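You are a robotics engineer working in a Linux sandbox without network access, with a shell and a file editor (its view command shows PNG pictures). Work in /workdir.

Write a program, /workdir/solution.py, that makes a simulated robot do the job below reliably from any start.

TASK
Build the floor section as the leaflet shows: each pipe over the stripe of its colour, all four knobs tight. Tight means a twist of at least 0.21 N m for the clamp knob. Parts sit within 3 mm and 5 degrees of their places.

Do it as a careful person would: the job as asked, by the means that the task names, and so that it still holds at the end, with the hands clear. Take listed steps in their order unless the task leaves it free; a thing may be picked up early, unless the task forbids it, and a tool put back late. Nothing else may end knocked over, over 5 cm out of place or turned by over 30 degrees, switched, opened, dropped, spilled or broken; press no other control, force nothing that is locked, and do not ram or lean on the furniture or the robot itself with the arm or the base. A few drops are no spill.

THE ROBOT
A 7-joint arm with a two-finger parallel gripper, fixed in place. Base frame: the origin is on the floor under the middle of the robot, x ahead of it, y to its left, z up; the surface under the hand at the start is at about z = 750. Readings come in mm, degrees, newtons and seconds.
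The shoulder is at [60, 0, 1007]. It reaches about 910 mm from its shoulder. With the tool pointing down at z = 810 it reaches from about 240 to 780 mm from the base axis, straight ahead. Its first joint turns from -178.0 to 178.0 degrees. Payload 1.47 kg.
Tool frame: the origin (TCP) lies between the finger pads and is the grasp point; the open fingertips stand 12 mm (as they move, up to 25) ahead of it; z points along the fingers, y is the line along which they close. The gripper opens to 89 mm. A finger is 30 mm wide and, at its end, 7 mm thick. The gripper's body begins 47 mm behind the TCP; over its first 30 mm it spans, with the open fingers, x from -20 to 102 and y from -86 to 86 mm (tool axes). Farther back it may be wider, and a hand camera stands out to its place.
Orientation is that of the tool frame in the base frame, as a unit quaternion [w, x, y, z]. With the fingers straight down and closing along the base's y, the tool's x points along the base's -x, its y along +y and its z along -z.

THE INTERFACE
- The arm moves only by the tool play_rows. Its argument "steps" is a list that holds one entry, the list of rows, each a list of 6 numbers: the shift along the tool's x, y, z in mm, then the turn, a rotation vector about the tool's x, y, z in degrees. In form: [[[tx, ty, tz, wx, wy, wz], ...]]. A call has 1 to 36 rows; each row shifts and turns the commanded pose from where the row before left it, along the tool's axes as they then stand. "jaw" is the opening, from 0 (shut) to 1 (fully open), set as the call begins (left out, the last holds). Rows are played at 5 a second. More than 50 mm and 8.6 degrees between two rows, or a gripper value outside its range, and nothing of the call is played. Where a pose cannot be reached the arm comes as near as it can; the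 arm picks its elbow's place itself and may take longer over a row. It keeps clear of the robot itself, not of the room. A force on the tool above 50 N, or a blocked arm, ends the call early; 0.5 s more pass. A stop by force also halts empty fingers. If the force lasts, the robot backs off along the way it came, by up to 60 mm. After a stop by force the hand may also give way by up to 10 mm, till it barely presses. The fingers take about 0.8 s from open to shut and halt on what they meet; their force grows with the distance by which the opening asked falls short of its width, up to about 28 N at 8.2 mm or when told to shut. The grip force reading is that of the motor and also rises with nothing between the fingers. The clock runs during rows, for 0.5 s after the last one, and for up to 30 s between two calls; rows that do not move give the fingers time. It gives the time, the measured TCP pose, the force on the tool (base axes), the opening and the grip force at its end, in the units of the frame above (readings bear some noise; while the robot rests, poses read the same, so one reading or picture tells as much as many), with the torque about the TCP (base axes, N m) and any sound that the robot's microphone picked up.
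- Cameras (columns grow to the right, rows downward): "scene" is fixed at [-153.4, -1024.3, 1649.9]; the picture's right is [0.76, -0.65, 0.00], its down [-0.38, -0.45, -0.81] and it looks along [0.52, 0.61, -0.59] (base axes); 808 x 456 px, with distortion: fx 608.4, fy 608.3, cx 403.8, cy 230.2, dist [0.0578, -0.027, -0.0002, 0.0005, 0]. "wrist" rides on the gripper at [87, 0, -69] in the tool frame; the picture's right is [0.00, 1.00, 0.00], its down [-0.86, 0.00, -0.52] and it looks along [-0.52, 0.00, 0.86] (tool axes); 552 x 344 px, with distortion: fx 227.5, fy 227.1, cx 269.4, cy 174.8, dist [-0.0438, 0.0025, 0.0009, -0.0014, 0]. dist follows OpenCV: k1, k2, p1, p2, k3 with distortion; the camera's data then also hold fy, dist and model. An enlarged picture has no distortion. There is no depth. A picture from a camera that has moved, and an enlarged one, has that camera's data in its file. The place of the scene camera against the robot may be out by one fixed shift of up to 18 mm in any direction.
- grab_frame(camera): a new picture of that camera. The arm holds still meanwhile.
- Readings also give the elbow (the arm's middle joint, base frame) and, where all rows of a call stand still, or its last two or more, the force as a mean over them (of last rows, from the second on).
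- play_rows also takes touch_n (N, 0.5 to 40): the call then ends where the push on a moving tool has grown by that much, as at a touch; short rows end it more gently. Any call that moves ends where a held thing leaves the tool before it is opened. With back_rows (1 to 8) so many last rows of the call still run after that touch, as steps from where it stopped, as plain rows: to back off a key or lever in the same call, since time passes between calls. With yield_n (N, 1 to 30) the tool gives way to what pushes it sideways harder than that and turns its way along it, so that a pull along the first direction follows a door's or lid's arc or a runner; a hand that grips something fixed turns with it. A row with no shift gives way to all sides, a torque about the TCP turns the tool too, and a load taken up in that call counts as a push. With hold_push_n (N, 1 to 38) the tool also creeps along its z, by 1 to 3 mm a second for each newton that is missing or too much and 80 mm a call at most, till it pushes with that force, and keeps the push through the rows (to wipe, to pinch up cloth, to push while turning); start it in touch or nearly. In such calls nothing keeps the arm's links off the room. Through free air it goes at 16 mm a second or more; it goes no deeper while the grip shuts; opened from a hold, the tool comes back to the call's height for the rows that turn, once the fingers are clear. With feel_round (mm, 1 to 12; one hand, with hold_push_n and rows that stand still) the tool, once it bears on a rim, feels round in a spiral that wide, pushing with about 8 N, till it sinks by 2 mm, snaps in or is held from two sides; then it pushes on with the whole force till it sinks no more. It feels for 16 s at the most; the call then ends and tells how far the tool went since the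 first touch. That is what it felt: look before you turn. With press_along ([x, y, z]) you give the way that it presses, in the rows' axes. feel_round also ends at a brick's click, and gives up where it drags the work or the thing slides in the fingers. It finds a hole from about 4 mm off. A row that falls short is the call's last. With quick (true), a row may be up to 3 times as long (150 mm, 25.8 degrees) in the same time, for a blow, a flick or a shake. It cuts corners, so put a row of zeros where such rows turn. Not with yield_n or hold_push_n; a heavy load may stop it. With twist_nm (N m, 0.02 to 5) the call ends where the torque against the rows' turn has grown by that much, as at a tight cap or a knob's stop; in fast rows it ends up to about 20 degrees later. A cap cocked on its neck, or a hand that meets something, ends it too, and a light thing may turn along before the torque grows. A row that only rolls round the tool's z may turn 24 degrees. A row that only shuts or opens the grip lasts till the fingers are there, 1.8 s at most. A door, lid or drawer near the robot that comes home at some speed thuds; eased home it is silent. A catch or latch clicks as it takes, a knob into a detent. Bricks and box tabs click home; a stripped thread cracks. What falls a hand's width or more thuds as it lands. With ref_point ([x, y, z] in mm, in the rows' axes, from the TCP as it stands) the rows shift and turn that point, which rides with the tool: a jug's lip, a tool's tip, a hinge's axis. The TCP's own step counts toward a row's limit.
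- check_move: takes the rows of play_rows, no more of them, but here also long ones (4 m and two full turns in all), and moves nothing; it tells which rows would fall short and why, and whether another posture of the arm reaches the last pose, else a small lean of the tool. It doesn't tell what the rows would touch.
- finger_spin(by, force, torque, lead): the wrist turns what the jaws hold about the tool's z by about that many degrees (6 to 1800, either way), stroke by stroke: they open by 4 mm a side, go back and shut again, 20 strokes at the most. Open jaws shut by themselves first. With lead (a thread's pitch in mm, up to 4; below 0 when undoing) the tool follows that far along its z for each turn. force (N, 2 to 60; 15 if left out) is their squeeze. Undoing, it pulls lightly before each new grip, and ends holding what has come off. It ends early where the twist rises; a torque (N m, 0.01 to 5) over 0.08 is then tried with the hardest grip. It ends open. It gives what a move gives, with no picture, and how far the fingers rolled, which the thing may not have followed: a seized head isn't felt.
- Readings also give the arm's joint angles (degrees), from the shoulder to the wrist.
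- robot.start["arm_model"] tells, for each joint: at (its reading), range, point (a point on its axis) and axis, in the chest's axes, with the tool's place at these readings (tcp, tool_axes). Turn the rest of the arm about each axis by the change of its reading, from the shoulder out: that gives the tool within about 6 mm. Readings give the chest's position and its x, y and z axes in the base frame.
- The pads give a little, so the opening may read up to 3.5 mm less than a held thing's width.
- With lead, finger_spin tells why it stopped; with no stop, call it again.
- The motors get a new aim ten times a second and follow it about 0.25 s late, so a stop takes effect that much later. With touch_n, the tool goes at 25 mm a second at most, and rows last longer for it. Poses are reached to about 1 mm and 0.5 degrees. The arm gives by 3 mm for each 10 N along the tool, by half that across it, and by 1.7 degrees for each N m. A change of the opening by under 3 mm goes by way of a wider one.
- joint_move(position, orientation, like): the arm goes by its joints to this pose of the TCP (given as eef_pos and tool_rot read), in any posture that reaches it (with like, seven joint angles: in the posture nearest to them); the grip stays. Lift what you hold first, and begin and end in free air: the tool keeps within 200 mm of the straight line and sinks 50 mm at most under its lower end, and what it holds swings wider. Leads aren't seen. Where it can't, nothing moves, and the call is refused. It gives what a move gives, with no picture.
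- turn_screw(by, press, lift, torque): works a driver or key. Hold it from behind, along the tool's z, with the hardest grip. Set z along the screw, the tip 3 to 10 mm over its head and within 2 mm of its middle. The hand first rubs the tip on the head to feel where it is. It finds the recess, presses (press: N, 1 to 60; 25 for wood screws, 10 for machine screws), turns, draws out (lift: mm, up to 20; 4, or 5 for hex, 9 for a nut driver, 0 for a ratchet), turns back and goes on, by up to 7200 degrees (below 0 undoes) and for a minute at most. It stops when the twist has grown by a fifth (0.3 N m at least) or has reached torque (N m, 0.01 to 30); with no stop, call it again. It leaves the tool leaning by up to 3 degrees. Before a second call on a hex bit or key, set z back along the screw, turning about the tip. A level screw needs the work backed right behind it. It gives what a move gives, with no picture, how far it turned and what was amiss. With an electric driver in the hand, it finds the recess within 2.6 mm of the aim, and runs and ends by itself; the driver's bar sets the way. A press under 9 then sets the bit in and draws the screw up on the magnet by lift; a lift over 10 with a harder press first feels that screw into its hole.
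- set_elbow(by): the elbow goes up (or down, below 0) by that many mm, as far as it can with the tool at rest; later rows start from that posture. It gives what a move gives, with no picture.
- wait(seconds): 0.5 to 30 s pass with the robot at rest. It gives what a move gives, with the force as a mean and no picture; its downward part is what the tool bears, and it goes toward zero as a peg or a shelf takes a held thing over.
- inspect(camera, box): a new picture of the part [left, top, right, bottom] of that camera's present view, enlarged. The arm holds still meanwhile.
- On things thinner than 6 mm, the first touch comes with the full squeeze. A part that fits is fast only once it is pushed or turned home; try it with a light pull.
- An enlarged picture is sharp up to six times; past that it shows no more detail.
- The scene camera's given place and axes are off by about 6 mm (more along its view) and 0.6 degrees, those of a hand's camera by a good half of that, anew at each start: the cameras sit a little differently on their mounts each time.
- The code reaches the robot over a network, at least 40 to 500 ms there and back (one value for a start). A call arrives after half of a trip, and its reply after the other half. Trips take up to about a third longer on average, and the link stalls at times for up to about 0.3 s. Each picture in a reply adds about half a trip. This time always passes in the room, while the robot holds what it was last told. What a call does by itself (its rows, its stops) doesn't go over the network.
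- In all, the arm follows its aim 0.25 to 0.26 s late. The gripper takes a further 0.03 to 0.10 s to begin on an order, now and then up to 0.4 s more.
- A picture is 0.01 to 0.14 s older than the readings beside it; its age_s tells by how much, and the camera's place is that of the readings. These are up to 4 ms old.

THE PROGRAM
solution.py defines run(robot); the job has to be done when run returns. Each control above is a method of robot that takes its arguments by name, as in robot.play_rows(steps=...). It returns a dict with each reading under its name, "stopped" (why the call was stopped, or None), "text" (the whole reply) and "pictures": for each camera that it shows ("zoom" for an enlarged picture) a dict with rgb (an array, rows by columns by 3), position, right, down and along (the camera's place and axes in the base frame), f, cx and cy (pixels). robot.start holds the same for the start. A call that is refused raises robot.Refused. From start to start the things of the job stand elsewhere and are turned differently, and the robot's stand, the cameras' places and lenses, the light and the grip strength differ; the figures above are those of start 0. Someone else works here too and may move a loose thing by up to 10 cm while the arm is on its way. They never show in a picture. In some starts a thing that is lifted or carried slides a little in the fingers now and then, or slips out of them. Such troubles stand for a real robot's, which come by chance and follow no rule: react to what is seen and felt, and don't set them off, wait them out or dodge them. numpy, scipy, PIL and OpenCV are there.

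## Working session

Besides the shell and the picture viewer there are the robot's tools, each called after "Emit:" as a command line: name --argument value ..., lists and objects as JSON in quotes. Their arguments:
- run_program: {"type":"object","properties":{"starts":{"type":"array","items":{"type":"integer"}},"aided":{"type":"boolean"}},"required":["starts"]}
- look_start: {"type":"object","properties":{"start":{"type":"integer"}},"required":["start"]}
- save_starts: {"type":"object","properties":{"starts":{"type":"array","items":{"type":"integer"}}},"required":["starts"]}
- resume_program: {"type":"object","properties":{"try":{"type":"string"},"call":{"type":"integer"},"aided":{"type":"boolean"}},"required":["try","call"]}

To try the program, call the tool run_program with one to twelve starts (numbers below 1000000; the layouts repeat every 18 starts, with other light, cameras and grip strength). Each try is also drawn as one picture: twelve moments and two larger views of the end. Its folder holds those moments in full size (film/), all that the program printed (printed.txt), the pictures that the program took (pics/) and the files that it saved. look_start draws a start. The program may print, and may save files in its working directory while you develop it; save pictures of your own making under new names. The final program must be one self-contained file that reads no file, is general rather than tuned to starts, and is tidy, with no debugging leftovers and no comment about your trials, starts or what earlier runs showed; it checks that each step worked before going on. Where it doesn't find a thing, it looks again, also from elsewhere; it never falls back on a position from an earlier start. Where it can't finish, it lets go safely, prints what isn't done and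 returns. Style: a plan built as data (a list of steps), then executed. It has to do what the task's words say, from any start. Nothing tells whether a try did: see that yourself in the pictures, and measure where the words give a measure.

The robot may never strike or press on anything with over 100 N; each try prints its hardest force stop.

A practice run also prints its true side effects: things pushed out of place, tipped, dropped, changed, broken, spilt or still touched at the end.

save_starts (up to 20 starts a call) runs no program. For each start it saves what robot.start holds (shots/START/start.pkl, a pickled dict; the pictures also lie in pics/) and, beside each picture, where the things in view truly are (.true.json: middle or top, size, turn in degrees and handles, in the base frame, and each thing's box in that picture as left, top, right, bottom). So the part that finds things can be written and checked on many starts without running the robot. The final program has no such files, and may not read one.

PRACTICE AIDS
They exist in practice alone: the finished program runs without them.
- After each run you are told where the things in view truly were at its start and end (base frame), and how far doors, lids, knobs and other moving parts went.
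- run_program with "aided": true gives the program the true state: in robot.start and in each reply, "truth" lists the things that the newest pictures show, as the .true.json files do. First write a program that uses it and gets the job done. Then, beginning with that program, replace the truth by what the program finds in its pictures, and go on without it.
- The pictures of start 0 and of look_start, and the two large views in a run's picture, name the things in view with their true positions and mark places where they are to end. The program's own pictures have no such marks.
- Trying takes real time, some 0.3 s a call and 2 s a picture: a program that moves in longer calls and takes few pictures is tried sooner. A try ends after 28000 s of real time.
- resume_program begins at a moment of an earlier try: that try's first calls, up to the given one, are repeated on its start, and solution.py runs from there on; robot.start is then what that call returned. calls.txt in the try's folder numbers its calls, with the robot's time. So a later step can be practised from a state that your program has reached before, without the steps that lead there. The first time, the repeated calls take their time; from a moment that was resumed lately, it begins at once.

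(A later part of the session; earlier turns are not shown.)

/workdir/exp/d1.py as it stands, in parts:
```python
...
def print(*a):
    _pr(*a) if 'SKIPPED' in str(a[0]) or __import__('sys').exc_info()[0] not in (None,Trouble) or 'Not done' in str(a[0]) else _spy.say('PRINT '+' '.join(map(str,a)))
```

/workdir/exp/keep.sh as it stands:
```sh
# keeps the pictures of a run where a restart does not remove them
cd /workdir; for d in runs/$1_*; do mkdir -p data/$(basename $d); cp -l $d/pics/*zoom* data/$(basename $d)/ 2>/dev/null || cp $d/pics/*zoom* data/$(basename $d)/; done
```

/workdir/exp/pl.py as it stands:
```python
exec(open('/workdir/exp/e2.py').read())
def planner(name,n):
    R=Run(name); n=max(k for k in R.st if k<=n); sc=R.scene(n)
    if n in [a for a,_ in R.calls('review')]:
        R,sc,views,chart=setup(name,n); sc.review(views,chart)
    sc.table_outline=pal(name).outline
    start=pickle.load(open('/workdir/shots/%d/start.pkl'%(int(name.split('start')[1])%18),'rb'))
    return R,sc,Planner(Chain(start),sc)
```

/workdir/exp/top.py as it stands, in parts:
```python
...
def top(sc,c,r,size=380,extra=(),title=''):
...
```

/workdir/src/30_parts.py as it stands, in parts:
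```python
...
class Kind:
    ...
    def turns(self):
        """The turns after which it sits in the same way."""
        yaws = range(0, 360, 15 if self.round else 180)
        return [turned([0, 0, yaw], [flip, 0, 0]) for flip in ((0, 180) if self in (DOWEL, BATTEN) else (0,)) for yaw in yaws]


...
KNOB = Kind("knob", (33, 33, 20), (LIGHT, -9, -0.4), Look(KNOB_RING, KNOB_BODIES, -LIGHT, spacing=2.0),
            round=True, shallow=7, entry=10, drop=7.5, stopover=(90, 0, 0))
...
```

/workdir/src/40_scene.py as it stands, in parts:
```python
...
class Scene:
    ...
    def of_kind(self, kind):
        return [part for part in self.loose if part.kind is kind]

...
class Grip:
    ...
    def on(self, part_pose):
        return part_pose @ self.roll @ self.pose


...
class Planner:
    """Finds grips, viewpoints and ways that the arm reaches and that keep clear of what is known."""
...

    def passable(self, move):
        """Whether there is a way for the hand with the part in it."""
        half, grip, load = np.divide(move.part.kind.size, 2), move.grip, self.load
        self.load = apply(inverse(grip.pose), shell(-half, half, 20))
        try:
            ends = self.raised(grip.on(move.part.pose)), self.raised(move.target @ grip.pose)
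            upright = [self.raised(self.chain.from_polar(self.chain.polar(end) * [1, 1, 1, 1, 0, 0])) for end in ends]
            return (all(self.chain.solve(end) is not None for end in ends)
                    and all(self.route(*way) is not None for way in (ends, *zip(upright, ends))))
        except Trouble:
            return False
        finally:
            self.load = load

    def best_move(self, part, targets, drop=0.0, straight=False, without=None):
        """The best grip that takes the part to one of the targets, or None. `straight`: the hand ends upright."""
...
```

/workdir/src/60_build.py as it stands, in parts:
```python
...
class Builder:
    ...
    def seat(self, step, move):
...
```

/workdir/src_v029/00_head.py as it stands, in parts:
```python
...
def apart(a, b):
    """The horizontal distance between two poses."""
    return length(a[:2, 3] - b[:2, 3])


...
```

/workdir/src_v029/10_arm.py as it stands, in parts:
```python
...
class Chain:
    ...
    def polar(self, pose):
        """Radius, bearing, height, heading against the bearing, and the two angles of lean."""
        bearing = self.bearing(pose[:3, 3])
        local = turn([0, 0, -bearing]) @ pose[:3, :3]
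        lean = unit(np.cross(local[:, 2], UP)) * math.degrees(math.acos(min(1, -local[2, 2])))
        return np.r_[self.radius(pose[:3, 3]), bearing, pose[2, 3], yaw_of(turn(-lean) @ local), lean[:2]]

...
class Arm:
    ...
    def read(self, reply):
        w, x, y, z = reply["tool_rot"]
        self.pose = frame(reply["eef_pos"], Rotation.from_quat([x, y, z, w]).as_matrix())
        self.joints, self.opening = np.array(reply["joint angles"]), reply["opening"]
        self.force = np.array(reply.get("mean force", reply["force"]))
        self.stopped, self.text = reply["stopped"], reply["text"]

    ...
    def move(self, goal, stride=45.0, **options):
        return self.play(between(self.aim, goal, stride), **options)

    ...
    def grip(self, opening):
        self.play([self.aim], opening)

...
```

Emit:
run_program --starts '[72,73,74,75,76,77,78,79,80,81,82,83]'

```text
start 72: the simulator could not run this start; take another

start 73: the program ran to its end; ended at 1526 s after 598 calls; force stops 0; side effects: none; picture: runs/029_start73/film.png
truly, at the start (base frame, mm): floor section base middle [499.0, -110.0, 808.0], turned 90.0 degrees; fluted dowel middle [217.0, 127.0, 770.0], turned -100.0 degrees; fluted dowel middle [294.0, 356.0, 770.0], turned -5.0 degrees; fluted dowel middle [376.0, -116.0, 770.0], turned -79.0 degrees; fluted dowel middle [336.0, -18.0, 770.0], turned 15.0 degrees; fluted dowel middle [301.0, 428.0, 770.0], turned -19.0 degrees; fluted dowel middle [229.0, 275.0, 770.0], turned 160.0 degrees; notched joist middle [409.0, 128.0, 781.0], turned -85.0 degrees; pipe guard middle [664.0, -425.0, 759.0], turned -81.0 degrees; notched joist middle [471.0, 223.0, 781.0], turned -89.0 degrees; pipe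 guard middle [413.0, -502.0, 759.0], turned 62.0 degrees; notched joist middle [539.0, 390.0, 781.0], turned -42.0 degrees; pipe guard middle [279.0, -508.0, 759.0], turned 137.0 degrees; red pipe middle [250.0, -95.0, 766.0], turned -90.0 degrees; blue pipe middle [296.0, -95.0, 766.0], turned -90.0 degrees; floor batten middle [415.0, -303.0, 759.0], turned 0.0 degrees
truly, at the end (base frame, mm): floor section base middle [499.0, -110.0, 808.0], turned 90.0 degrees; notched joist middle [500.0, -235.0, 807.0], turned -90.0 degrees; pipe guard middle [500.0, -235.0, 832.0], turned -90.0 degrees; notched joist middle [499.0, -110.0, 807.0], turned -90.0 degrees; pipe guard middle [499.0, -110.0, 832.0], turned 90.0 degrees; notched joist middle [499.0, 14.0, 807.0], turned -90.0 degrees; pipe guard middle [498.0, 14.0, 832.0], turned -90.0 degrees; red pipe middle [517.0, -110.0, 830.0], turned -90.0 degrees; blue pipe middle [482.0, -110.0, 830.0], turned -90.0 degrees; floor batten middle [567.0, -110.0, 848.0], turned 90.0 degrees; floor batten middle [432.0, -110.0, 848.0], turned -90.0 degrees; clamp knob middle [567.0, -170.0, 867.0], turned 24.0 degrees; clamp knob middle [567.0, -50.0, 867.0], turned -157.0 degrees; clamp knob middle [431.0, -170.0, 867.0], turned 69.0 degrees; clamp knob middle [431.0, -50.0, 867.0], turned 56.0 degrees; leaflet middle [707.0, -85.0, 883.0], turned -90.0 degrees
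#598 t1526 The floor section is built.
calls 598 pics 142 clock 1526.0 cpu 129

start 74: the program ran to its end; ended at 1697 s after 646 calls; force stops 0; side effects: none; picture: runs/029_start74/film.png
truly, at the start (base frame, mm): floor section base middle [444.0, 74.0, 808.0], turned -83.0 degrees; fluted dowel middle [217.0, 221.0, 770.0], turned -33.0 degrees; fluted dowel middle [361.0, 332.0, 770.0], turned -45.0 degrees; fluted dowel middle [342.0, 377.0, 770.0], turned 73.0 degrees; fluted dowel middle [248.0, 247.0, 770.0], turned 27.0 degrees; fluted dowel middle [501.0, 539.0, 770.0], turned -37.0 degrees; fluted dowel middle [348.0, 437.0, 770.0], turned 111.0 degrees; notched joist middle [460.0, 278.0, 781.0], turned -89.0 degrees; pipe guard middle [312.0, -421.0, 759.0], turned 144.0 degrees; notched joist middle [554.0, 348.0, 781.0], turned -90.0 degrees; pipe guard middle [464.0, -402.0, 759.0], turned 13.0 degrees; notched joist middle [479.0, 422.0, 781.0], turned -97.0 degrees; pipe guard middle [733.0, -341.0, 759.0], turned 58.0 degrees; red pipe middle [250.0, 55.0, 766.0], turned -90.0 degrees; blue pipe middle [296.0, 55.0, 766.0], turned -90.0 degrees; floor batten middle [396.0, -149.0, 759.0], turned 0.0 degrees
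truly, at the end (base frame, mm): floor section base middle [443.0, 74.0, 808.0], turned -83.0 degrees; notched joist middle [428.0, 198.0, 807.0], turned -83.0 degrees; pipe guard middle [442.0, 74.0, 832.0], turned -83.0 degrees; notched joist middle [443.0, 74.0, 807.0], turned -83.0 degrees; pipe guard middle [428.0, 198.0, 832.0], turned 97.0 degrees; notched joist middle [459.0, -50.0, 807.0], turned -83.0 degrees; pipe guard middle [459.0, -50.0, 832.0], turned 97.0 degrees; red pipe middle [425.0, 72.0, 830.0], turned -83.0 degrees; blue pipe middle [461.0, 76.0, 830.0], turned 97.0 degrees; floor batten middle [376.0, 65.0, 848.0], turned 97.0 degrees; floor batten middle [510.0, 83.0, 848.0], turned 97.0 degrees; clamp knob middle [503.0, 142.0, 867.0], turned 156.0 degrees; clamp knob middle [518.0, 23.0, 867.0], turned -178.0 degrees; clamp knob middle [368.0, 125.0, 867.0], turned 37.0 degrees; clamp knob middle [383.0, 6.0, 867.0], turned -106.0 degrees; leaflet middle [687.0, 60.0, 883.0], turned -89.0 degrees
#210 t370 fit joist 1: the fingers are empty
#646 t1696 The floor section is built.
calls 646 pics 147 clock 1696.5 cpu 97

start 75: the program ran to its end; ended at 1864 s after 736 calls; force stops 0; side effects: none; picture: runs/029_start75/film.png
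truly, at the start (base frame, mm): floor section base middle [438.0, 15.0, 808.0], turned -92.0 degrees; fluted dowel middle [330.0, 264.0, 770.0], turned -110.0 degrees; fluted dowel middle [583.0, 216.0, 770.0], turned -6.0 degrees; fluted dowel middle [480.0, 467.0, 770.0], turned -130.0 degrees; fluted dowel middle [327.0, 198.0, 770.0], turned -124.0 degrees; fluted dowel middle [195.0, 81.0, 770.0], turned -130.0 degrees; fluted dowel middle [297.0, 331.0, 770.0], turned -53.0 degrees; notched joist middle [453.0, 229.0, 781.0], turned -82.0 degrees; pipe guard middle [319.0, -439.0, 759.0], turned -103.0 degrees; notched joist middle [609.0, 484.0, 781.0], turned -74.0 degrees; pipe guard middle [438.0, -398.0, 759.0], turned -91.0 degrees; notched joist middle [501.0, 387.0, 781.0], turned -82.0 degrees; pipe guard middle [613.0, -382.0, 759.0], turned 22.0 degrees; red pipe middle [244.0, 9.0, 766.0], turned -93.0 degrees; blue pipe middle [290.0, 6.0, 766.0], turned -93.0 degrees; floor batten middle [370.0, -202.0, 759.0], turned 0.0 degrees
truly, at the end (base frame, mm): floor section base middle [436.0, 15.0, 808.0], turned -91.0 degrees; notched joist middle [440.0, 140.0, 807.0], turned -91.0 degrees; pipe guard middle [437.0, 15.0, 832.0], turned -92.0 degrees; notched joist middle [433.0, -110.0, 807.0], turned 89.0 degrees; pipe guard middle [433.0, -110.0, 832.0], turned -91.0 degrees; notched joist middle [437.0, 15.0, 807.0], turned -91.0 degrees; pipe guard middle [439.0, 139.0, 832.0], turned 89.0 degrees; red pipe middle [419.0, 16.0, 830.0], turned -92.0 degrees; blue pipe middle [454.0, 15.0, 830.0], turned -91.0 degrees; floor batten middle [369.0, 16.0, 848.0], turned 89.0 degrees; floor batten middle [504.0, 13.0, 848.0], turned 88.0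 degrees; clamp knob middle [370.0, 77.0, 867.0], turned 40.0 degrees; clamp knob middle [503.0, -46.0, 867.0], turned 28.0 degrees; clamp knob middle [506.0, 74.0, 867.0], turned 42.0 degrees; clamp knob middle [367.0, -43.0, 867.0], turned -170.0 degrees; leaflet middle [694.0, -32.0, 883.0], turned -93.0 degrees
#237 t392 fit joist 2: stopped in row 6: the held thing left the tool; the commanded pose is now the measured one
#346 t566 fit guard 1: stopped in row 6: the held thing left the tool; the commanded pose is now the measured one
#443 t747 fit guard 3: the fingers closed to 45 mm, not to 80
#487 t841 fit batten 1: the part is not where it was seen before
#736 t1864 The floor section is built.
calls 736 pics 173 clock 1864.0 cpu 176

start 76: the program ran to its end; ended at 1705 s after 666 calls; force stops 0; side effects: none; picture: runs/029_start76/film.png
truly, at the start (base frame, mm): floor section base middle [427.0, 64.0, 808.0], turned -90.0 degrees; fluted dowel middle [218.0, 304.0, 770.0], turned -35.0 degrees; fluted dowel middle [237.0, 521.0, 770.0], turned -123.0 degrees; fluted dowel middle [213.0, 351.0, 770.0], turned -49.0 degrees; fluted dowel middle [285.0, 483.0, 770.0], turned -7.0 degrees; fluted dowel middle [222.0, 558.0, 770.0], turned -79.0 degrees; fluted dowel middle [556.0, 184.0, 770.0], turned 16.0 degrees; notched joist middle [465.0, 287.0, 781.0], turned -89.0 degrees; pipe guard middle [290.0, -358.0, 759.0], turned -163.0 degrees; notched joist middle [487.0, 349.0, 781.0], turned -86.0 degrees; pipe guard middle [383.0, -416.0, 759.0], turned 170.0 degrees; notched joist middle [511.0, 488.0, 781.0], turned 76.0 degrees; pipe guard middle [637.0, -359.0, 759.0], turned 57.0 degrees; red pipe middle [205.0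, -45.0, 758.0], turned -92.0 degrees; blue pipe middle [296.0, 55.0, 766.0], turned -90.0 degrees; floor batten middle [413.0, -165.0, 759.0], turned 1.0 degrees
truly, at the end (base frame, mm): floor section base middle [428.0, 64.0, 808.0], turned -90.0 degrees; notched joist middle [428.0, 189.0, 807.0], turned -90.0 degrees; pipe guard middle [428.0, 189.0, 832.0], turned -90.0 degrees; notched joist middle [428.0, 64.0, 807.0], turned -90.0 degrees; pipe guard middle [429.0, -61.0, 832.0], turned -90.0 degrees; notched joist middle [429.0, -62.0, 807.0], turned 90.0 degrees; pipe guard middle [427.0, 64.0, 832.0], turned 90.0 degrees; red pipe middle [411.0, 63.0, 830.0], turned 90.0 degrees; blue pipe middle [446.0, 64.0, 830.0], turned -90.0 degrees; floor batten middle [360.0, 63.0, 848.0], turned 90.0 degrees; floor batten middle [495.0, 63.0, 848.0], turned 90.0 degrees; clamp knob middle [360.0, 3.0, 867.0], turned 67.0 degrees; clamp knob middle [495.0, 124.0, 867.0], turned -12.0 degrees; clamp knob middle [496.0, 4.0, 867.0], turned -75.0 degrees; clamp knob middle [359.0, 123.0, 867.0], turned -76.0 degrees; pipe rest middle [273.0, 55.0, 757.0], turned -90.0 degrees
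#504 t949 fit knob 2: the fingers closed to 0 mm, not to 33
#666 t1705 The floor section is built.
calls 666 pics 145 clock 1704.8 cpu 98

start 77: the simulator could not run this start; take another

start 78: the program ran to its end; ended at 1736 s after 614 calls; force stops 0; side effects: none; picture: runs/029_start78/film.png
truly, at the start (base frame, mm): floor section base middle [473.0, 42.0, 808.0], turned -89.0 degrees; fluted dowel middle [246.0, 440.0, 770.0], turned 158.0 degrees; fluted dowel middle [514.0, 434.0, 770.0], turned -128.0 degrees; fluted dowel middle [352.0, 439.0, 770.0], turned 118.0 degrees; fluted dowel middle [319.0, 194.0, 770.0], turned 60.0 degrees; fluted dowel middle [216.0, 103.0, 770.0], turned 118.0 degrees; fluted dowel middle [308.0, 306.0, 770.0], turned 123.0 degrees; notched joist middle [465.0, 237.0, 781.0], turned -89.0 degrees; pipe guard middle [269.0, -398.0, 759.0], turned -72.0 degrees; notched joist middle [463.0, 318.0, 781.0], turned -80.0 degrees; pipe guard middle [400.0, -445.0, 759.0], turned -170.0 degrees; notched joist middle [318.0, 511.0, 781.0], turned -85.0 degrees; pipe guard middle [618.0, -430.0, 759.0], turned 119.0 degrees; red pipe middle [268.0, -6.0, 766.0], turned -92.0 degrees; blue pipe middle [314.0, -7.0, 766.0], turned -92.0 degrees; floor batten middle [393.0, -217.0, 759.0], turned 0.0 degrees
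truly, at the end (base frame, mm): floor section base middle [472.0, 43.0, 808.0], turned -89.0 degrees; notched joist middle [471.0, 167.0, 807.0], turned -90.0 degrees; pipe guard middle [472.0, 167.0, 832.0], turned -90.0 degrees; notched joist middle [473.0, 43.0, 807.0], turned -90.0 degrees; pipe guard middle [473.0, 43.0, 832.0], turned -90.0 degrees; notched joist middle [474.0, -82.0, 807.0], turned -90.0 degrees; pipe guard middle [473.0, -81.0, 832.0], turned 90.0 degrees; red pipe middle [454.0, 43.0, 830.0], turned -90.0 degrees; blue pipe middle [490.0, 44.0, 830.0], turned 91.0 degrees; floor batten middle [540.0, 44.0, 848.0], turned 91.0 degrees; floor batten middle [405.0, 43.0, 848.0], turned 90.0 degrees; clamp knob middle [540.0, 103.0, 867.0], turned -131.0 degrees; clamp knob middle [404.0, 102.0, 867.0], turned 99.0 degrees; clamp knob middle [541.0, -17.0, 867.0], turned 16.0 degrees; clamp knob middle [405.0, -18.0, 867.0], turned 73.0 degrees; leaflet middle [689.0, 30.0, 883.0], turned -88.0 degrees
#614 t1736 The floor section is built.
calls 614 pics 137 clock 1736.0 cpu 93

start 79: the program ran to its end; ended at 1572 s after 616 calls; force stops 0; side effects: none; picture: runs/029_start79/film.png
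truly, at the start (base frame, mm): floor section base middle [434.0, -11.0, 808.0], turned -91.0 degrees; fluted dowel middle [363.0, 165.0, 770.0], turned 68.0 degrees; fluted dowel middle [336.0, 378.0, 770.0], turned -79.0 degrees; fluted dowel middle [318.0, 265.0, 770.0], turned -16.0 degrees; fluted dowel middle [464.0, 364.0, 770.0], turned 15.0 degrees; fluted dowel middle [365.0, 372.0, 770.0], turned 137.0 degrees; fluted dowel middle [301.0, 194.0, 770.0], turned -23.0 degrees; notched joist middle [498.0, 251.0, 781.0], turned -88.0 degrees; pipe guard middle [723.0, -272.0, 759.0], turned 64.0 degrees; notched joist middle [465.0, 315.0, 781.0], turned -91.0 degrees; pipe guard middle [323.0, -475.0, 759.0], turned -28.0 degrees; notched joist middle [616.0, 458.0, 781.0], turned 54.0 degrees; pipe guard middle [547.0, -378.0, 759.0], turned -139.0 degrees; red pipe middle [252.0, 4.0, 766.0], turned -92.0 degrees; blue pipe middle [298.0, 2.0, 766.0], turned -92.0 degrees; floor batten middle [415.0, -203.0, 759.0], turned 0.0 degrees
truly, at the end (base frame, mm): floor section base middle [434.0, -11.0, 808.0], turned -91.0 degrees; notched joist middle [436.0, 115.0, 807.0], turned -91.0 degrees; pipe guard middle [432.0, -136.0, 832.0], turned 89.0 degrees; notched joist middle [434.0, -11.0, 807.0], turned -91.0 degrees; pipe guard middle [435.0, -11.0, 832.0], turned 89.0 degrees; notched joist middle [432.0, -135.0, 807.0], turned 89.0 degrees; pipe guard middle [436.0, 114.0, 832.0], turned -91.0 degrees; red pipe middle [416.0, -10.0, 830.0], turned 89.0 degrees; blue pipe middle [452.0, -10.0, 830.0], turned 89.0 degrees; floor batten middle [366.0, -10.0, 848.0], turned -91.0 degrees; floor batten middle [502.0, -12.0, 848.0], turned -91.0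 degrees; clamp knob middle [503.0, 49.0, 867.0], turned -153.0 degrees; clamp knob middle [501.0, -71.0, 867.0], turned 79.0 degrees; clamp knob middle [365.0, -70.0, 867.0], turned 13.0 degrees; clamp knob middle [367.0, 50.0, 867.0], turned 5.0 degrees; pipe rest middle [275.0, 3.0, 757.0], turned -92.0 degrees
#616 t1572 The floor section is built.
calls 616 pics 142 clock 1572.4 cpu 111

start 80: the program ran to its end; ended at 1786 s after 621 calls; force stops 0; side effects: none; picture: runs/029_start80/film.png
truly, at the start (base frame, mm): floor section base middle [531.0, -93.0, 808.0], turned -85.0 degrees; fluted dowel middle [274.0, 279.0, 770.0], turned -121.0 degrees; fluted dowel middle [307.0, 107.0, 770.0], turned -11.0 degrees; fluted dowel middle [602.0, 147.0, 770.0], turned 17.0 degrees; fluted dowel middle [426.0, 292.0, 770.0], turned -66.0 degrees; fluted dowel middle [438.0, 428.0, 770.0], turned -160.0 degrees; fluted dowel middle [559.0, 413.0, 770.0], turned 151.0 degrees; notched joist middle [461.0, 132.0, 781.0], turned -95.0 degrees; pipe guard middle [424.0, -608.0, 759.0], turned 41.0 degrees; notched joist middle [548.0, 205.0, 781.0], turned -97.0 degrees; pipe guard middle [537.0, -530.0, 759.0], turned -161.0 degrees; notched joist middle [651.0, 338.0, 781.0], turned 77.0 degrees; pipe guard middle [685.0, -395.0, 759.0], turned 60.0 degrees; red pipe middle [296.0, -78.0, 766.0], turned -99.0 degrees; blue pipe middle [342.0, -85.0, 766.0], turned -99.0 degrees; floor batten middle [439.0, -314.0, 759.0], turned -1.0 degrees
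truly, at the end (base frame, mm): floor section base middle [530.0, -93.0, 808.0], turned -85.0 degrees; notched joist middle [519.0, 31.0, 807.0], turned -85.0 degrees; pipe guard middle [542.0, -218.0, 832.0], turned 95.0 degrees; notched joist middle [531.0, -93.0, 807.0], turned -85.0 degrees; pipe guard middle [530.0, -93.0, 832.0], turned -85.0 degrees; notched joist middle [542.0, -218.0, 807.0], turned 95.0 degrees; pipe guard middle [520.0, 31.0, 832.0], turned 95.0 degrees; red pipe middle [512.0, -96.0, 830.0], turned -85.0 degrees; blue pipe middle [548.0, -93.0, 830.0], turned -85.0 degrees; floor batten middle [597.0, -87.0, 848.0], turned -85.0 degrees; floor batten middle [462.0, -100.0, 848.0], turned -85.0 degrees; clamp knob middle [468.0, -159.0, 867.0], turned 111.0 degrees; clamp knob middle [603.0, -146.0, 867.0], turned 93.0 degrees; clamp knob middle [592.0, -27.0, 867.0], turned 123.0 degrees; clamp knob middle [457.0, -39.0, 867.0], turned -20.0 degrees; leaflet middle [757.0, -90.0, 883.0], turned -91.0 degrees
#339 t660 fit guard 2: stopped in row 6: the held thing left the tool; the commanded pose is now the measured one
#621 t1786 The floor section is built.
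calls 621 pics 146 clock 1785.6 cpu 116

start 81: the simulator could not run this start; take another

start 82: the program ran to its end; ended at 1527 s after 604 calls; force stops 0; side effects: none; picture: runs/029_start82/film.png
truly, at the start (base frame, mm): floor section base middle [556.0, 131.0, 808.0], turned -90.0 degrees; fluted dowel middle [380.0, 585.0, 770.0], turned 49.0 degrees; fluted dowel middle [307.0, 350.0, 770.0], turned -115.0 degrees; fluted dowel middle [320.0, 386.0, 770.0], turned -16.0 degrees; fluted dowel middle [433.0, 616.0, 770.0], turned 174.0 degrees; fluted dowel middle [460.0, 391.0, 770.0], turned -25.0 degrees; fluted dowel middle [362.0, 305.0, 770.0], turned 147.0 degrees; notched joist middle [571.0, 333.0, 781.0], turned -99.0 degrees; pipe guard middle [420.0, -329.0, 759.0], turned -75.0 degrees; notched joist middle [666.0, 431.0, 781.0], turned 90.0 degrees; pipe guard middle [521.0, -342.0, 759.0], turned -157.0 degrees; notched joist middle [656.0, 514.0, 781.0], turned -79.0 degrees; pipe guard middle [747.0, -265.0, 759.0], turned -111.0 degrees; red pipe middle [334.0, 123.0, 766.0], turned -95.0 degrees; blue pipe middle [380.0, 119.0, 766.0], turned -95.0 degrees; floor batten middle [499.0, -104.0, 759.0], turned -1.0 degrees
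truly, at the end (base frame, mm): floor section base middle [556.0, 130.0, 808.0], turned -90.0 degrees; notched joist middle [557.0, 256.0, 807.0], turned -90.0 degrees; pipe guard middle [554.0, 5.0, 832.0], turned -90.0 degrees; notched joist middle [556.0, 131.0, 807.0], turned 90.0 degrees; pipe guard middle [556.0, 131.0, 832.0], turned -90.0 degrees; notched joist middle [555.0, 5.0, 807.0], turned -90.0 degrees; pipe guard middle [557.0, 256.0, 832.0], turned -90.0 degrees; red pipe middle [537.0, 131.0, 830.0], turned -90.0 degrees; blue pipe middle [574.0, 130.0, 830.0], turned -90.0 degrees; floor batten middle [624.0, 129.0, 848.0], turned 90.0 degrees; floor batten middle [488.0, 132.0, 848.0], turned 89.0 degrees; clamp knob middle [624.0, 190.0, 867.0], turned -149.0 degrees; clamp knob middle [623.0, 70.0, 867.0], turned 150.0 degrees; clamp knob middle [488.0, 191.0, 867.0], turned -135.0 degrees; clamp knob middle [487.0, 71.0, 867.0], turned -95.0 degrees; leaflet middle [795.0, 101.0, 883.0], turned -87.0 degrees
#325 t515 fit guard 2: stopped in row 6: the held thing left the tool; the commanded pose is now the measured one
#604 t1526 The floor section is built.
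calls 604 pics 141 clock 1526.5 cpu 104

start 83: the simulator could not run this start; take another
```

```bash
cd /workdir; sh exp/keep.sh 029; ls -d runs/029*; for s in 72 77 81 83; do ls -la runs/029_start$s 2>/dev/null | head; done; ls -la --time-style=full-iso runs/029_start7[3489]/ | head -60; ls -la data/fits*
```

```text
runs/029_start72
runs/029_start73
runs/029_start74
runs/029_start75
runs/029_start76
runs/029_start77
runs/029_start78
runs/029_start79
runs/029_start80
runs/029_start81
runs/029_start82
runs/029_start83
total 304
drwxr-xr-x   4 agent agent   4096 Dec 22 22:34 .
drwxr-xr-x 136 agent agent   4096 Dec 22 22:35 ..
drwxr-xr-x   2 agent agent  12288 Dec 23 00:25 .link
-rw-r--r--   1 agent agent  15143 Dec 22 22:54 log.txt
drwxr-xr-x   2 agent agent   4096 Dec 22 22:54 pics
-rw-r--r--   1 agent agent      0 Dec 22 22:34 printed.txt
-rw-r--r--   1 agent agent 140510 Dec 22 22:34 solution.py
-rw-r--r--   1 agent agent 123531 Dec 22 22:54 state.pkl
total 652
drwxr-xr-x   4 agent agent   4096 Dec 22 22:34 .
drwxr-xr-x 136 agent agent   4096 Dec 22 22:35 ..
drwxr-xr-x   2 agent agent  32768 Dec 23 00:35 .link
-rw-r--r--   1 agent agent  48231 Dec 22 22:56 log.txt
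drwxr-xr-x   2 agent agent  12288 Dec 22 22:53 pics
-rw-r--r--   1 agent agent     62 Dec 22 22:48 printed.txt
-rw-r--r--   1 agent agent 140510 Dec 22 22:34 solution.py
-rw-r--r--   1 agent agent 408728 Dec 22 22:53 state.pkl
total 280
drwxr-xr-x   4 agent agent   4096 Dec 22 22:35 .
drwxr-xr-x 136 agent agent   4096 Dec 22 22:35 ..
drwxr-xr-x   2 agent agent  12288 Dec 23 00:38 .link
-rw-r--r--   1 agent agent  13114 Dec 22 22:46 log.txt
drwxr-xr-x   2 agent agent   4096 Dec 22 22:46 pics
-rw-r--r--   1 agent agent      0 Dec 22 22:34 printed.txt
-rw-r--r--   1 agent agent 140510 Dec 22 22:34 solution.py
-rw-r--r--   1 agent agent 101034 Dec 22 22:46 state.pkl
total 304
drwxr-xr-x   4 agent agent   4096 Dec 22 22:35 .
drwxr-xr-x 136 agent agent   4096 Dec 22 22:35 ..
drwxr-xr-x   2 agent agent  12288 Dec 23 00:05 .link
-rw-r--r--   1 agent agent  14756 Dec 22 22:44 log.txt
drwxr-xr-x   2 agent agent   4096 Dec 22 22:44 pics
-rw-r--r--   1 agent agent      0 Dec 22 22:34 printed.txt
-rw-r--r--   1 agent agent 140510 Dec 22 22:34 solution.py
-rw-r--r--   1 agent agent 123531 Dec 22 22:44 state.pkl
runs/029_start73/:
total 2204
drwxr-xr-x   4 agent agent    4096 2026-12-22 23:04:33.154709900 +0000 .
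drwxr-xr-x 136 agent agent    4096 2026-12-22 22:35:26.790626413 +0000 ..
-rw-r--r--   1 agent agent   12884 1970-01-01 00:00:00.000000000 +0000 calls.txt
drwxr-xr-x   2 agent agent    4096 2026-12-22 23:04:30.602709778 +0000 film
-rw-r--r--   1 agent agent 1542323 1970-01-01 00:00:00.000000000 +0000 film.png
-rw-r--r--   1 agent agent   57391 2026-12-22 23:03:53.398708000 +0000 log.txt
drwxr-xr-x   2 agent agent   12288 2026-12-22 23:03:42.472791072 +0000 pics
-rw-r--r--   1 agent agent      79 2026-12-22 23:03:53.398708000 +0000 printed.txt
-rw-r--r--   1 agent agent  140510 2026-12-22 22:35:24.689529621 +0000 solution.py
-rw-r--r--   1 agent agent  456895 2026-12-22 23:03:42.542707481 +0000 state.pkl

runs/029_start74/:
total 2260
drwxr-xr-x   4 agent agent    4096 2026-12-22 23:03:50.890707880 +0000 .
drwxr-xr-x 136 agent agent    4096 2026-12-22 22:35:26.790626413 +0000 ..
-rw-r--r--   1 agent agent   13933 1970-01-01 00:00:00.000000000 +0000 calls.txt
drwxr-xr-x   2 agent agent    4096 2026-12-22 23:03:47.910707737 +0000 film
-rw-r--r--   1 agent agent 1573077 1970-01-01 00:00:00.000000000 +0000 film.png
-rw-r--r--   1 agent agent   61881 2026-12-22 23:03:06.366705751 +0000 log.txt
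drwxr-xr-x   2 agent agent   12288 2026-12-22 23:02:54.199288699 +0000 pics
-rw-r--r--   1 agent agent     123 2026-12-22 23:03:06.366705751 +0000 printed.txt
-rw-r--r--   1 agent agent  140510 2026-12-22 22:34:55.652900073 +0000 solution.py
-rw-r--r--   1 agent agent  475334 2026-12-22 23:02:54.298705174 +0000 state.pkl

runs/029_start78/:
total 2240
drwxr-xr-x   4 agent agent    4096 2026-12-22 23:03:08.966705876 +0000 .
drwxr-xr-x 136 agent agent    4096 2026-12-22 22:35:26.790626413 +0000 ..
-rw-r--r--   1 agent agent   13251 1970-01-01 00:00:00.000000000 +0000 calls.txt
drwxr-xr-x   2 agent agent    4096 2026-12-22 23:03:06.718705768 +0000 film
-rw-r--r--   1 agent agent 1596933 1970-01-01 00:00:00.000000000 +0000 film.png
-rw-r--r--   1 agent agent   58987 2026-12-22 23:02:32.978704155 +0000 log.txt
drwxr-xr-x   2 agent agent   12288 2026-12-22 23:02:24.560774224 +0000 pics
-rw-r--r--   1 agent agent      78 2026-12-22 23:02:32.978704155 +0000 printed.txt
-rw-r--r--   1 agent agent  140510 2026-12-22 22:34:35.631735849 +0000 solution.py
-rw-r--r--   1 agent agent  438661 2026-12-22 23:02:24.614703755 +0000 state.pkl

runs/029_start79/:
total 2252
drwxr-xr-x   4 agent agent    4096 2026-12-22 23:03:04.722705673 +0000 .
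drwxr-xr-x 136 agent agent    4096 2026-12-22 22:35:26.790626413 +0000 ..
-rw-r--r--   1 agent agent   13279 1970-01-01 00:00:00.000000000 +0000 calls.txt
drwxr-xr-x   2 agent agent    4096 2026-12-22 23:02:59.134705406 +0000 film
-rw-r--r--   1 agent agent 1590778 1970-01-01 00:00:00.000000000 +0000 film.png
-rw-r--r--   1 agent agent   58987 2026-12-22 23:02:19.550703513 +0000 log.txt
drwxr-xr-x   2 agent agent   12288 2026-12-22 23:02:08.571315168 +0000 pics
-rw-r--r--   1 agent agent      79 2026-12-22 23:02:19.554703513 +0000 printed.txt
-rw-r--r--   1 agent agent  140510 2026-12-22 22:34:55.458436514 +0000 solution.py
-rw-r--r--   1 agent agent  457373 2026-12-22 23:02:08.650702992 +0000 state.pkl
-rw-r--r-- 1 agent agent 636418 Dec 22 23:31 data/fits_gua_joi.pkl
```

```bash
cd /workdir; for s in 72 77 81 83; do echo == $s; tail -4 runs/029_start$s/log.txt | cut -c1-330; cat runs/029_start$s/printed.txt; ls -la --time-style=full-iso runs/029_start$s/.link | tail -4; ls runs/029_start$s/.link | wc -l; done; free -m; df -h /workdir /tmp | cat; ps aux --sort=-rss | head -8 | cut -c1-200
```

```text
== 72
   #173 t365 play_rows 5 {} [595.9, -131.6, 917.5] F[0.7, 0.2, 0.2] op16.6 g0.0 
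#175 t365 track_base True [567.61, -47.16, -85.12]
#175 t365 seat_fit dowel 5 views 1 sup 1.00 n 18 d [-0.3  0.5  0. ]
#175 t365 PRINT fit dowel 5: done
-rw-r--r-- 1 agent agent   113 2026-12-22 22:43:14.502236056 +0000 call98
-rw-r--r-- 1 agent agent   520 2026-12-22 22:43:14.918069705 +0000 call99
-rw-r--r-- 1 agent agent     5 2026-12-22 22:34:36.938916107 +0000 pid
-rw-r--r-- 1 agent agent     0 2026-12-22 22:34:37.910624076 +0000 up
354
== 77
   #512 t1190 play_rows 1 {'jaw': 0.5280898876404494} [607.8, -51.5, 887.7] F[0.2, 0.3, 1.3] op46.8 g0.2 
   #513 t1192 play_rows 5 {} [608.3, -51.6, 916.2] F[0.3, 0.7, 0.4] op46.8 g0.1 
   #514 t1193 joint_move  {} [608.3, -51.6, 915.7] F[-0.2, 0.7, 0.3] op46.8 g0.1 
#514 t1193 PRINT fit knob 3: done
#393 t602 fit batten 1: the fingers closed to 0 mm, not to 50
-rw-r--r-- 1 agent agent   112 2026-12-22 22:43:16.749157194 +0000 call98
-rw-r--r-- 1 agent agent   111 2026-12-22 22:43:17.144255893 +0000 call99
-rw-r--r-- 1 agent agent     5 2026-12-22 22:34:37.754617883 +0000 pid
-rw-r--r-- 1 agent agent     0 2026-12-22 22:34:38.390624099 +0000 up
1032
== 81
   #152 t327 play_rows 5 {} [381.3, 98.0, 917.6] F[-0.5, 0.2, -0.5] op16.9 g0.0 
#154 t327 track_base True [466.83, 146.86, -88.49]
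#154 t327 seat_fit dowel 4 views 1 sup 0.76 n 17 d [-0.6  0.7  0. ]
#154 t327 PRINT fit dowel 4: done
-rw-r--r-- 1 agent agent   262 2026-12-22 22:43:45.665388212 +0000 call98
-rw-r--r-- 1 agent agent   112 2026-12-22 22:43:46.932532060 +0000 call99
-rw-r--r-- 1 agent agent     5 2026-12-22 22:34:55.855059395 +0000 pid
-rw-r--r-- 1 agent agent     0 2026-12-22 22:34:57.474625012 +0000 up
312
== 83
   #169 t274 play_rows 5 {} [509.2, -45.6, 917.7] F[0.1, 0.5, -0.6] op16.9 g0.1 
#171 t274 track_base True [502.82, 106.94, -92.62]
#171 t274 seat_fit dowel 5 views 1 sup 0.81 n 16 d [0.9 1.1 0. ]
#171 t274 PRINT fit dowel 5: done
-rw-r--r-- 1 agent agent   355 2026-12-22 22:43:51.338650534 +0000 call98
-rw-r--r-- 1 agent agent   291 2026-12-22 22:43:51.967650083 +0000 call99
-rw-r--r-- 1 agent agent     5 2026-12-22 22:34:55.659185703 +0000 pid
-rw-r--r-- 1 agent agent     0 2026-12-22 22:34:58.406625056 +0000 up
346
               total        used        free      shared  buff/cache   available
Mem:            3984         395        2654          13        1211        3589
Swap:              0           0           0
Filesystem      Size  Used Avail Use% Mounted on
/dev/vda        252G   11G   71G  14% /
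/dev/vda        252G   11G   71G  14% /
USER       PID %CPU %MEM    VSZ   RSS TTY      STAT START   TIME COMMAND
root         1  0.5  0.3  67992 15100 ?        S<Ll Dec22   4:14 /process_api --firecracker-init --addr 0.0.0.0:2024 --max-ws-buffer-size 32768 --block-local-connections --log-vsock-port 5002 --contro
agent      707  0.0  0.1   6224  5224 ?        Ss   Dec22   0:00 bash /dev/fd/3
agent     9876  0.0  0.1   7112  4236 ?        R    00:39   0:00 ps aux --sort=-rss
agent     9842  0.0  0.0   6224  3428 ?        S    00:39   0:00 bash /dev/fd/3
agent     9878  0.0  0.0   7696  3364 ?        S    00:39   0:00 cut -c1-200
agent     9877  0.0  0.0   7696  3164 ?        S    00:39   0:00 head -8
```

```bash
cd /workdir; cat exp/e2.py; cat exp/fr2.py; cat exp/fr.py | head -40; cat runs/029_start72/.link/call176 | head -c 900
```

```text
exec(open('/workdir/exp/rv.py').read().split("if __name__=='__main__':\n    ims")[0])
import os
@functools.cache
def pal(name):
    f=f'/workdir/data/pal2_{name}.pkl'
    if os.path.exists(f):
        P=Palette(); P.outline,sh=pickle.load(open(f,'rb')); P.shares={K.get(k,k):v for k,v in sh.items()}; return P
    R=Run(name); n0=R.calls('take_stock')[0][0]; sc=R.scene(min(k for k in R.st if k>n0))
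    sc.learn([R.view(k,err=R.st[n0]['err']) for k in sorted(R.st) if k<=n0]); P=sc.palette; P.outline=sc.table_outline
    pickle.dump((P.outline,{getattr(k,'name',k):v.astype(np.float32) for k,v in P.shares.items()}),open(f,'wb')); return P
def tilt(P): return math.degrees(math.acos(np.clip(P[2,2],-1,1)))
_setup=setup
def setup(name,n):
    out=_setup(name,n); out[1].palette=pal(name); out[1].table_outline=pal(name).outline; return out
def right(kind,P,t):
    if not t: return False
    d=length(P[:3,3]-t[0]); dt=abs(tilt(P)-t[1])
    if kind in (DOWEL,BATTEN): dt=min(dt,abs(180-tilt(P)-t[1]))
    return d<(5 if kind is not DOWEL else 4) and (dt<14 or 'pipe' in kind.name)
exec(open('/workdir/exp/fr.py').read().split("if __name__=='__main__':\n    ims=[]\n    for a in sys.argv[1:]:\n        f=a.split(':'); R,sc,pl=planner(f[0].replace('_','_start'),int(f[1])); c=")[0])
def why(pl,pose,opening,boxes,names):
    tips,rest=(apply(pose,p) for p in hand_points(opening))
    if tips[:,2].min()<pl.scene.floor-.5 or rest[:,2].min()<pl.scene.floor+6: return 'floor'
    for back,rise in ((0,0),(20,0),(20,25),(20,70)):
        sh=way_out(pose)*back+UP*rise
        for b,n in zip(boxes,names):
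            if clearance(tips+sh,[b]).min()<.5: return 'tips '+n
            if clearance(rest+sh,[b]).min()<3.5: return 'body '+n
    j=pl.chain.solve(pose)
    if j is None: return 'reach'
    if not pl.arm_is_clear(j): return 'arm'
    if pl.chain.solve(pl.raised(pose),j) is None: return 'raised'
    return 'OK'
for a in sys.argv[1:]:
    f=a.split(':'); R,sc,pl=planner(f[0].replace('_','_start'),int(f[1])); c=vec(f[3]); print(a)
    part=min(sc.of_kind(K[f[2].replace('_',' ')]),key=lambda p:length(p.pose[:2,3]-c))
    todo=[part]+pl.blockers(part)
    for p in todo:
        th=sc.things(p); names=[str(getattr(m,'name',m)) for m,_ in th]
        print(' ',p.kind.name,wt(p.pose),'cover',pl.cover(p) and pl.cover(p).kind.name,collections.Counter(why(pl,g.on(p.pose),g.opening,[b for _,b in th],names) for g in grips(p,sc)).most_common())
        print('    spots',len(sc.free_spots(p,pl.chain,AS_IT_IS,45)),len(sc.free_spots(p,pl.chain,AS_IT_IS,100)),'way',bool(pl.way_round(p)))
# plays the planner's moves through till the nearest part of a kind can be seated: python3 exp/fr.py RUN:call:kind:x,y
exec(open('/workdir/exp/top.py').read().split("if __name__=='__main__':\n    ims=[]")[0])
import time
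def seatable(pl,sc,part):
    step=next(s for s in PLAN if s.kind is part.kind and s not in sc.built)
    return pl.best_move(part,[sc.base@step.seat@t for t in part.kind.turns()],part.kind.drop,part.kind is KNOB)
def play(pl,sc,part,say=print):
    for i in range(9):
        t=time.process_time(); m=seatable(pl,sc,part)
        if m: say(f'  seat cost {m.cost:.1f}'); return i
        m=pl.freeing([part])
        if not m: say(f'  STUCK {time.process_time()-t:.0f}s'); return None
        say(f'  {m.part.kind.name} {wt(m.part.pose)} -> {wt(m.target)} cost {m.cost:.1f} w{m.grip.width} {time.process_time()-t:.0f}s'); m.part.pose=m.target
if __name__=='__main__':
    ims=[]
    for a in sys.argv[1:]:
        f=a.split(':'); R,sc,pl=planner(f[0].replace('_','_start'),int(f[1])); c=vec(f[3]); print(a)
        part=min(sc.of_kind(K[f[2].replace('_',' ')]),key=lambda p:length(p.pose[:2,3]-c)); play(pl,sc,part)
        ims.append(top(sc,c,400,title=a))
    tile(ims)
{"name": "play_rows", "input": {"steps": [[[0.4301, -28.6817, -6.3, 1.7978, -0.9861, 5.9916], [-4.2734, -28.9909, -5.7878, 1.5874, -1.2815, 5.9827], [-9.0404, -28.5196, -5.2431, 1.33, -1.5357, 5.9754], [-13.7399, -27.2584, -4.6662, 1.0334, -1.7413, 5.9698], [-18.2399, -25.2201, -4.0574, 0.7063, -1.8925, 5.9657], [-22.4113, -22.4396, -3.417, 0.3584, -1.985, 5.9633], [-26.1315, -18.9735, -2.7453, 0.0, -2.0161, 5.9625], [-29.2879, -14.8987, -2.0427, -0.3584, -1.985, 5.9633], [-31.7819, -10.3105, -1.3098, -0.7063, -1.8925, 5.9657], [-33.5309, -5.3202, -0.5469, -1.0334, -1.7413, 5.9698], [-34.472, -0.0523, 0.2455, -1.33, -1.5357, 5.9754], [-34.5633, 5.3593, 1.0667, -1.5874, -1.2815, 5.9827], [-33.7854, 10.7745, 1.9162, -1.7978, -0.9861, 5.9916], [0.0, -0.0, 0.0, -0.0, 0.0, -0.0], [0.0, 0.0, 0.0, 0.0, 0.0, 0.0]]]}, "slept":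 0.0}
```

```bash
cd /workdir; cat exp/top.py | head -30; cat > exp/hang.py <<'E'
exec(open('/workdir/exp/top.py').read().split("if __name__=='__main__':\n    ims=[]")[0])
import time
for a in sys.argv[1:]:
    f=a.split(':'); R,sc,pl=planner(f[0].replace('_','_start'),int(f[1])); kind=K[f[2]]
    step=[s for s in PLAN if s.kind is kind][int(f[3])-1]
    print(a,[s.name for s in sc.built if s.kind is kind])
    cnt=collections.Counter(); old=Planner.passable
    class Stop(Exception): pass
    def pa(s,move):
        t=time.process_time(); r=old(s,move); cnt[r]+=1
        if sum(cnt.values())<6: print('   passable',r,round(move.cost,1),s.chain.polar(move.grip.on(move.part.pose)).round(),s.chain.polar(move.target@move.grip.pose).round(),round(time.process_time()-t,1))
        if cnt[False]>8: raise Stop
        return r
    Planner.passable=pa
    for part in sorted(sc.of_kind(kind),key=lambda p:apart(p.pose,sc.base)):
        cnt.clear(); t=time.process_time(); print(' part',wt(part.pose))
        try: m=pl.best_move(part,[sc.base@step.seat@t for t in kind.turns()],kind.drop,kind is KNOB); print('  ',m and m.cost,cnt,time.process_time()-t)
        except Stop: print('  STOP',cnt)
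    Planner.passable=old
E
OMP_NUM_THREADS=1 timeout 500 python3 exp/hang.py 029_72:175:dowel:6 029_81:154:dowel:5 029_83:171:dowel:6 029_77:500:knob:4
```

```text
# top views of scenes: python3 exp/top.py RUN:call[:x,y:r] ...
exec(open('/workdir/exp/pl.py').read())
COL={'dowel':(200,120,0),'joist':(190,170,110),'red pipe':(220,0,0),'blue pipe':(0,0,220),'guard':(120,120,120),'batten':(160,90,50),'knob':(0,0,0)}
def top(sc,c,r,size=380,extra=(),title=''):
    img=np.full((size,size,3),255,np.uint8); k=size/(2*r)
    P=lambda p:np.round(np.c_[size/2-(p[:,1]-c[1])*k,size/2-(p[:,0]-c[0])*k]*16).astype(np.int32)
    def poly(pts,col,fill=False):
        h=cv2.convexHull(P(pts)); (cv2.fillConvexPoly(img,h,col,cv2.LINE_AA,4) if fill else cv2.polylines(img,[h],True,col,1,cv2.LINE_AA,4))
    for m,b in sorted(sc.things(),key=lambda t:t[1].high[2]):
        if isinstance(m,Kind): poly(b.corners,COL[m.name],True); poly(b.corners,(0,0,0))
        else: poly(b.corners,(0,150,0))
    for b in sc.taken: poly(b.corners,(255,0,255))
    for pts,col in extra: poly(pts,col)
    cv2.putText(img,title,(2,12),0,.45,(255,0,0),1)
    return img
def tile(ims,cols=3,out='/workdir/pics/m.png'):
    while len(ims)%cols: ims.append(0*ims[0])
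    cv2.imwrite(out,np.vstack([np.hstack(ims[i:i+cols]) for i in range(0,len(ims),cols)])[...,::-1])
if __name__=='__main__':
    ims=[]
    for a in sys.argv[1:]:
        f=a.split(':'); R,sc,pl=planner(f[0].replace('_','_start'),int(f[1]))
        ims.append(top(sc,vec(f[2]) if len(f)>2 else sc.base[:2,3],float(f[3]) if len(f)>3 else 500,title=a))
    tile(ims)
029_72:175:dowel:6 ['dowel 1', 'dowel 2', 'dowel 3', 'dowel 4']
 part [ 638.3 -166.7  778.     0.     0.   -85.1]
   passable True 1.1 [602. -16. 806. -69.   0.  -0.] [492. -21. 806. -64.   0.  -0.] 0.0
   passable True 0.9 [602. -16. 806. -69.   0.  -0.] [492. -21. 806. -49.   0.  -0.] 0.0
   passable True 0.8 [602. -16. 806. -69.   0.  -0.] [492. -21. 806. -34.   0.  -0.] 0.0
   passable True 0.8 [602. -16. 806. -69.   0.  -0.] [492. -21. 806. -19.   0.  -0.] 0.0
   passable True 0.8 [602. -16. 806. -69.   0.  -0.] [492. -21. 806.  -4.   0.  -0.] 0.0
   0.750501817941077 Counter({True: 5}) 0.19637351199999986
 part [759.6 332.2 770.    0.   -0.  -41.6]
   passable False 5.4 [771.  26. 797. -37. -12. -16.] [488. -21. 805. -34. -11. -17.] 0.3
   passable False 3.7 [771.  26. 797. -37. -12. -16.] [488. -21. 805.  41.  13. -15.] 0.3
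   passable False 3.9 [771.  26. 797. -37. -12. -16.] [489. -22. 805.  56.  17. -11.] 0.3
   passable False 4.1 [771.  26. 797. -37. -12. -16.] [490. -22. 805.  72.  19.  -6.] 0.3
   passable False 4.3 [771.  26. 797. -37. -12. -16.] [491. -22. 805.  87.  20.  -1.] 0.3
  STOP Counter({False: 9})
029_81:154:dowel:5 ['dowel 1', 'dowel 2', 'dowel 3']
 part [406.8 145.5 778.2   0.    0.  -88.5]
   passable True 3.1 [ 376.   23.  806. -111.    0.   -0.] [471.   3. 806. -91.   0.  -0.] 0.0
   passable True 2.9 [ 376.   23.  806. -111.    0.   -0.] [471.   3. 806. -76.   0.  -0.] 0.0
   passable True 2.7 [ 376.   23.  806. -111.    0.   -0.] [471.   3. 806. -61.   0.  -0.] 0.0
   passable True 2.6 [ 376.   23.  806. -111.    0.   -0.] [471.   3. 806. -46.   0.  -0.] 0.0
   passable True 2.4 [ 376.   23.  806. -111.    0.   -0.] [471.   3. 806.  29.   0.  -0.] 0.0
   0.9689647516804194 Counter({True: 12}) 0.31899253100000013
 part [613.6 528.5 770.2  -0.    0.  -12.4]
   passable False 5.1 [761.  44. 797.  19.   7. -19.] [466.   3. 805.  29.  10. -18.] 0.3
   passable False 5.4 [761.  44. 797.  19.   7. -19.] [467.   2. 805.  44.  14. -14.] 0.3
   passable False 5.6 [761.  44. 797.  19.   7. -19.] [468.   2. 805.  59.  17. -10.] 0.3
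   passable False 5.8 [761.  44. 797.  19.   7. -19.] [469.   2. 805.  74.  19.  -5.] 0.3
   passable False 6.0 [761.  44. 797.  19.   7. -19.] [471.   2. 805.  89.  20.  -0.] 0.3
  STOP Counter({False: 9})
 part [550.6 674.1 770.2  -0.    0.  -50.7]
   passable False 4.8 [827.  54. 796.   0.   0. -30.] [464.   2. 804.  29.  15. -26.] 0.4
   passable False 5.0 [827.  54. 796.   0.   0. -30.] [465.   2. 804.  44.  21. -22.] 0.4
   passable False 5.1 [827.  54. 796.   0.   0. -30.] [467.   2. 804.  59.  26. -15.] 0.4
   passable False 5.2 [827.  54. 796.   0.   0. -30.] [469.   2. 804.  74.  29.  -8.] 0.4
   passable False 5.4 [827.  54. 796.   0.   0. -30.] [471.   2. 804.  89.  30.  -0.] 0.4
  STOP Counter({False: 9})
029_83:171:dowel:6 ['dowel 1', 'dowel 2', 'dowel 3', 'dowel 4']
 part [557.4 -21.  778.   -0.   -0.  -92.6]
   passable True 1.7 [498.  -2. 806. -90.   0.  -0.] [378.  -2. 806. -90.   0.  -0.] 0.0
   passable True 1.5 [498.  -2. 806. -90.   0.  -0.] [378.  -2. 806. -75.   0.  -0.] 0.0
   passable True 1.3 [498.  -2. 806. -90.   0.  -0.] [378.  -2. 806. -60.   0.  -0.] 0.0
   passable True 1.2 [498.  -2. 806. -90.   0.  -0.] [378.  -2. 806. -45.   0.  -0.] 0.0
   passable True 1.1 [498.  -2. 806. -90.   0.  -0.] [378.  -2. 806. -30.   0.  -0.] 0.0
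   0.8982050983919758 Counter({True: 7}) 0.21628492099999974
 part [656.4 582.8 770.   -0.    0.   -2. ]
   passable False 5.0 [827.  44. 796.  -1.  -1. -30.] [371.  -3. 804.  30.  15. -26.] 0.3
   passable False 5.1 [827.  44. 796.  -1.  -1. -30.] [373.  -3. 804.  46.  21. -21.] 0.3
   passable False 5.2 [827.  44. 796.  -1.  -1. -30.] [374.  -3. 804.  61.  26. -15.] 0.4
   passable False 5.4 [827.  44. 796.  -1.  -1. -30.] [376.  -3. 804.  76.  29.  -7.] 0.4
   passable False 5.5 [827.  44. 796.  -1.  -1. -30.] [378.  -3. 804.  91.  30.   0.] 0.4
  STOP Counter({False: 9})
029_77:500:knob:4 ['knob 1', 'knob 2']
 part [742.6 421.2 760.2  -0.   -0.   -7.5]
   None Counter() 0.18991402300000004
```

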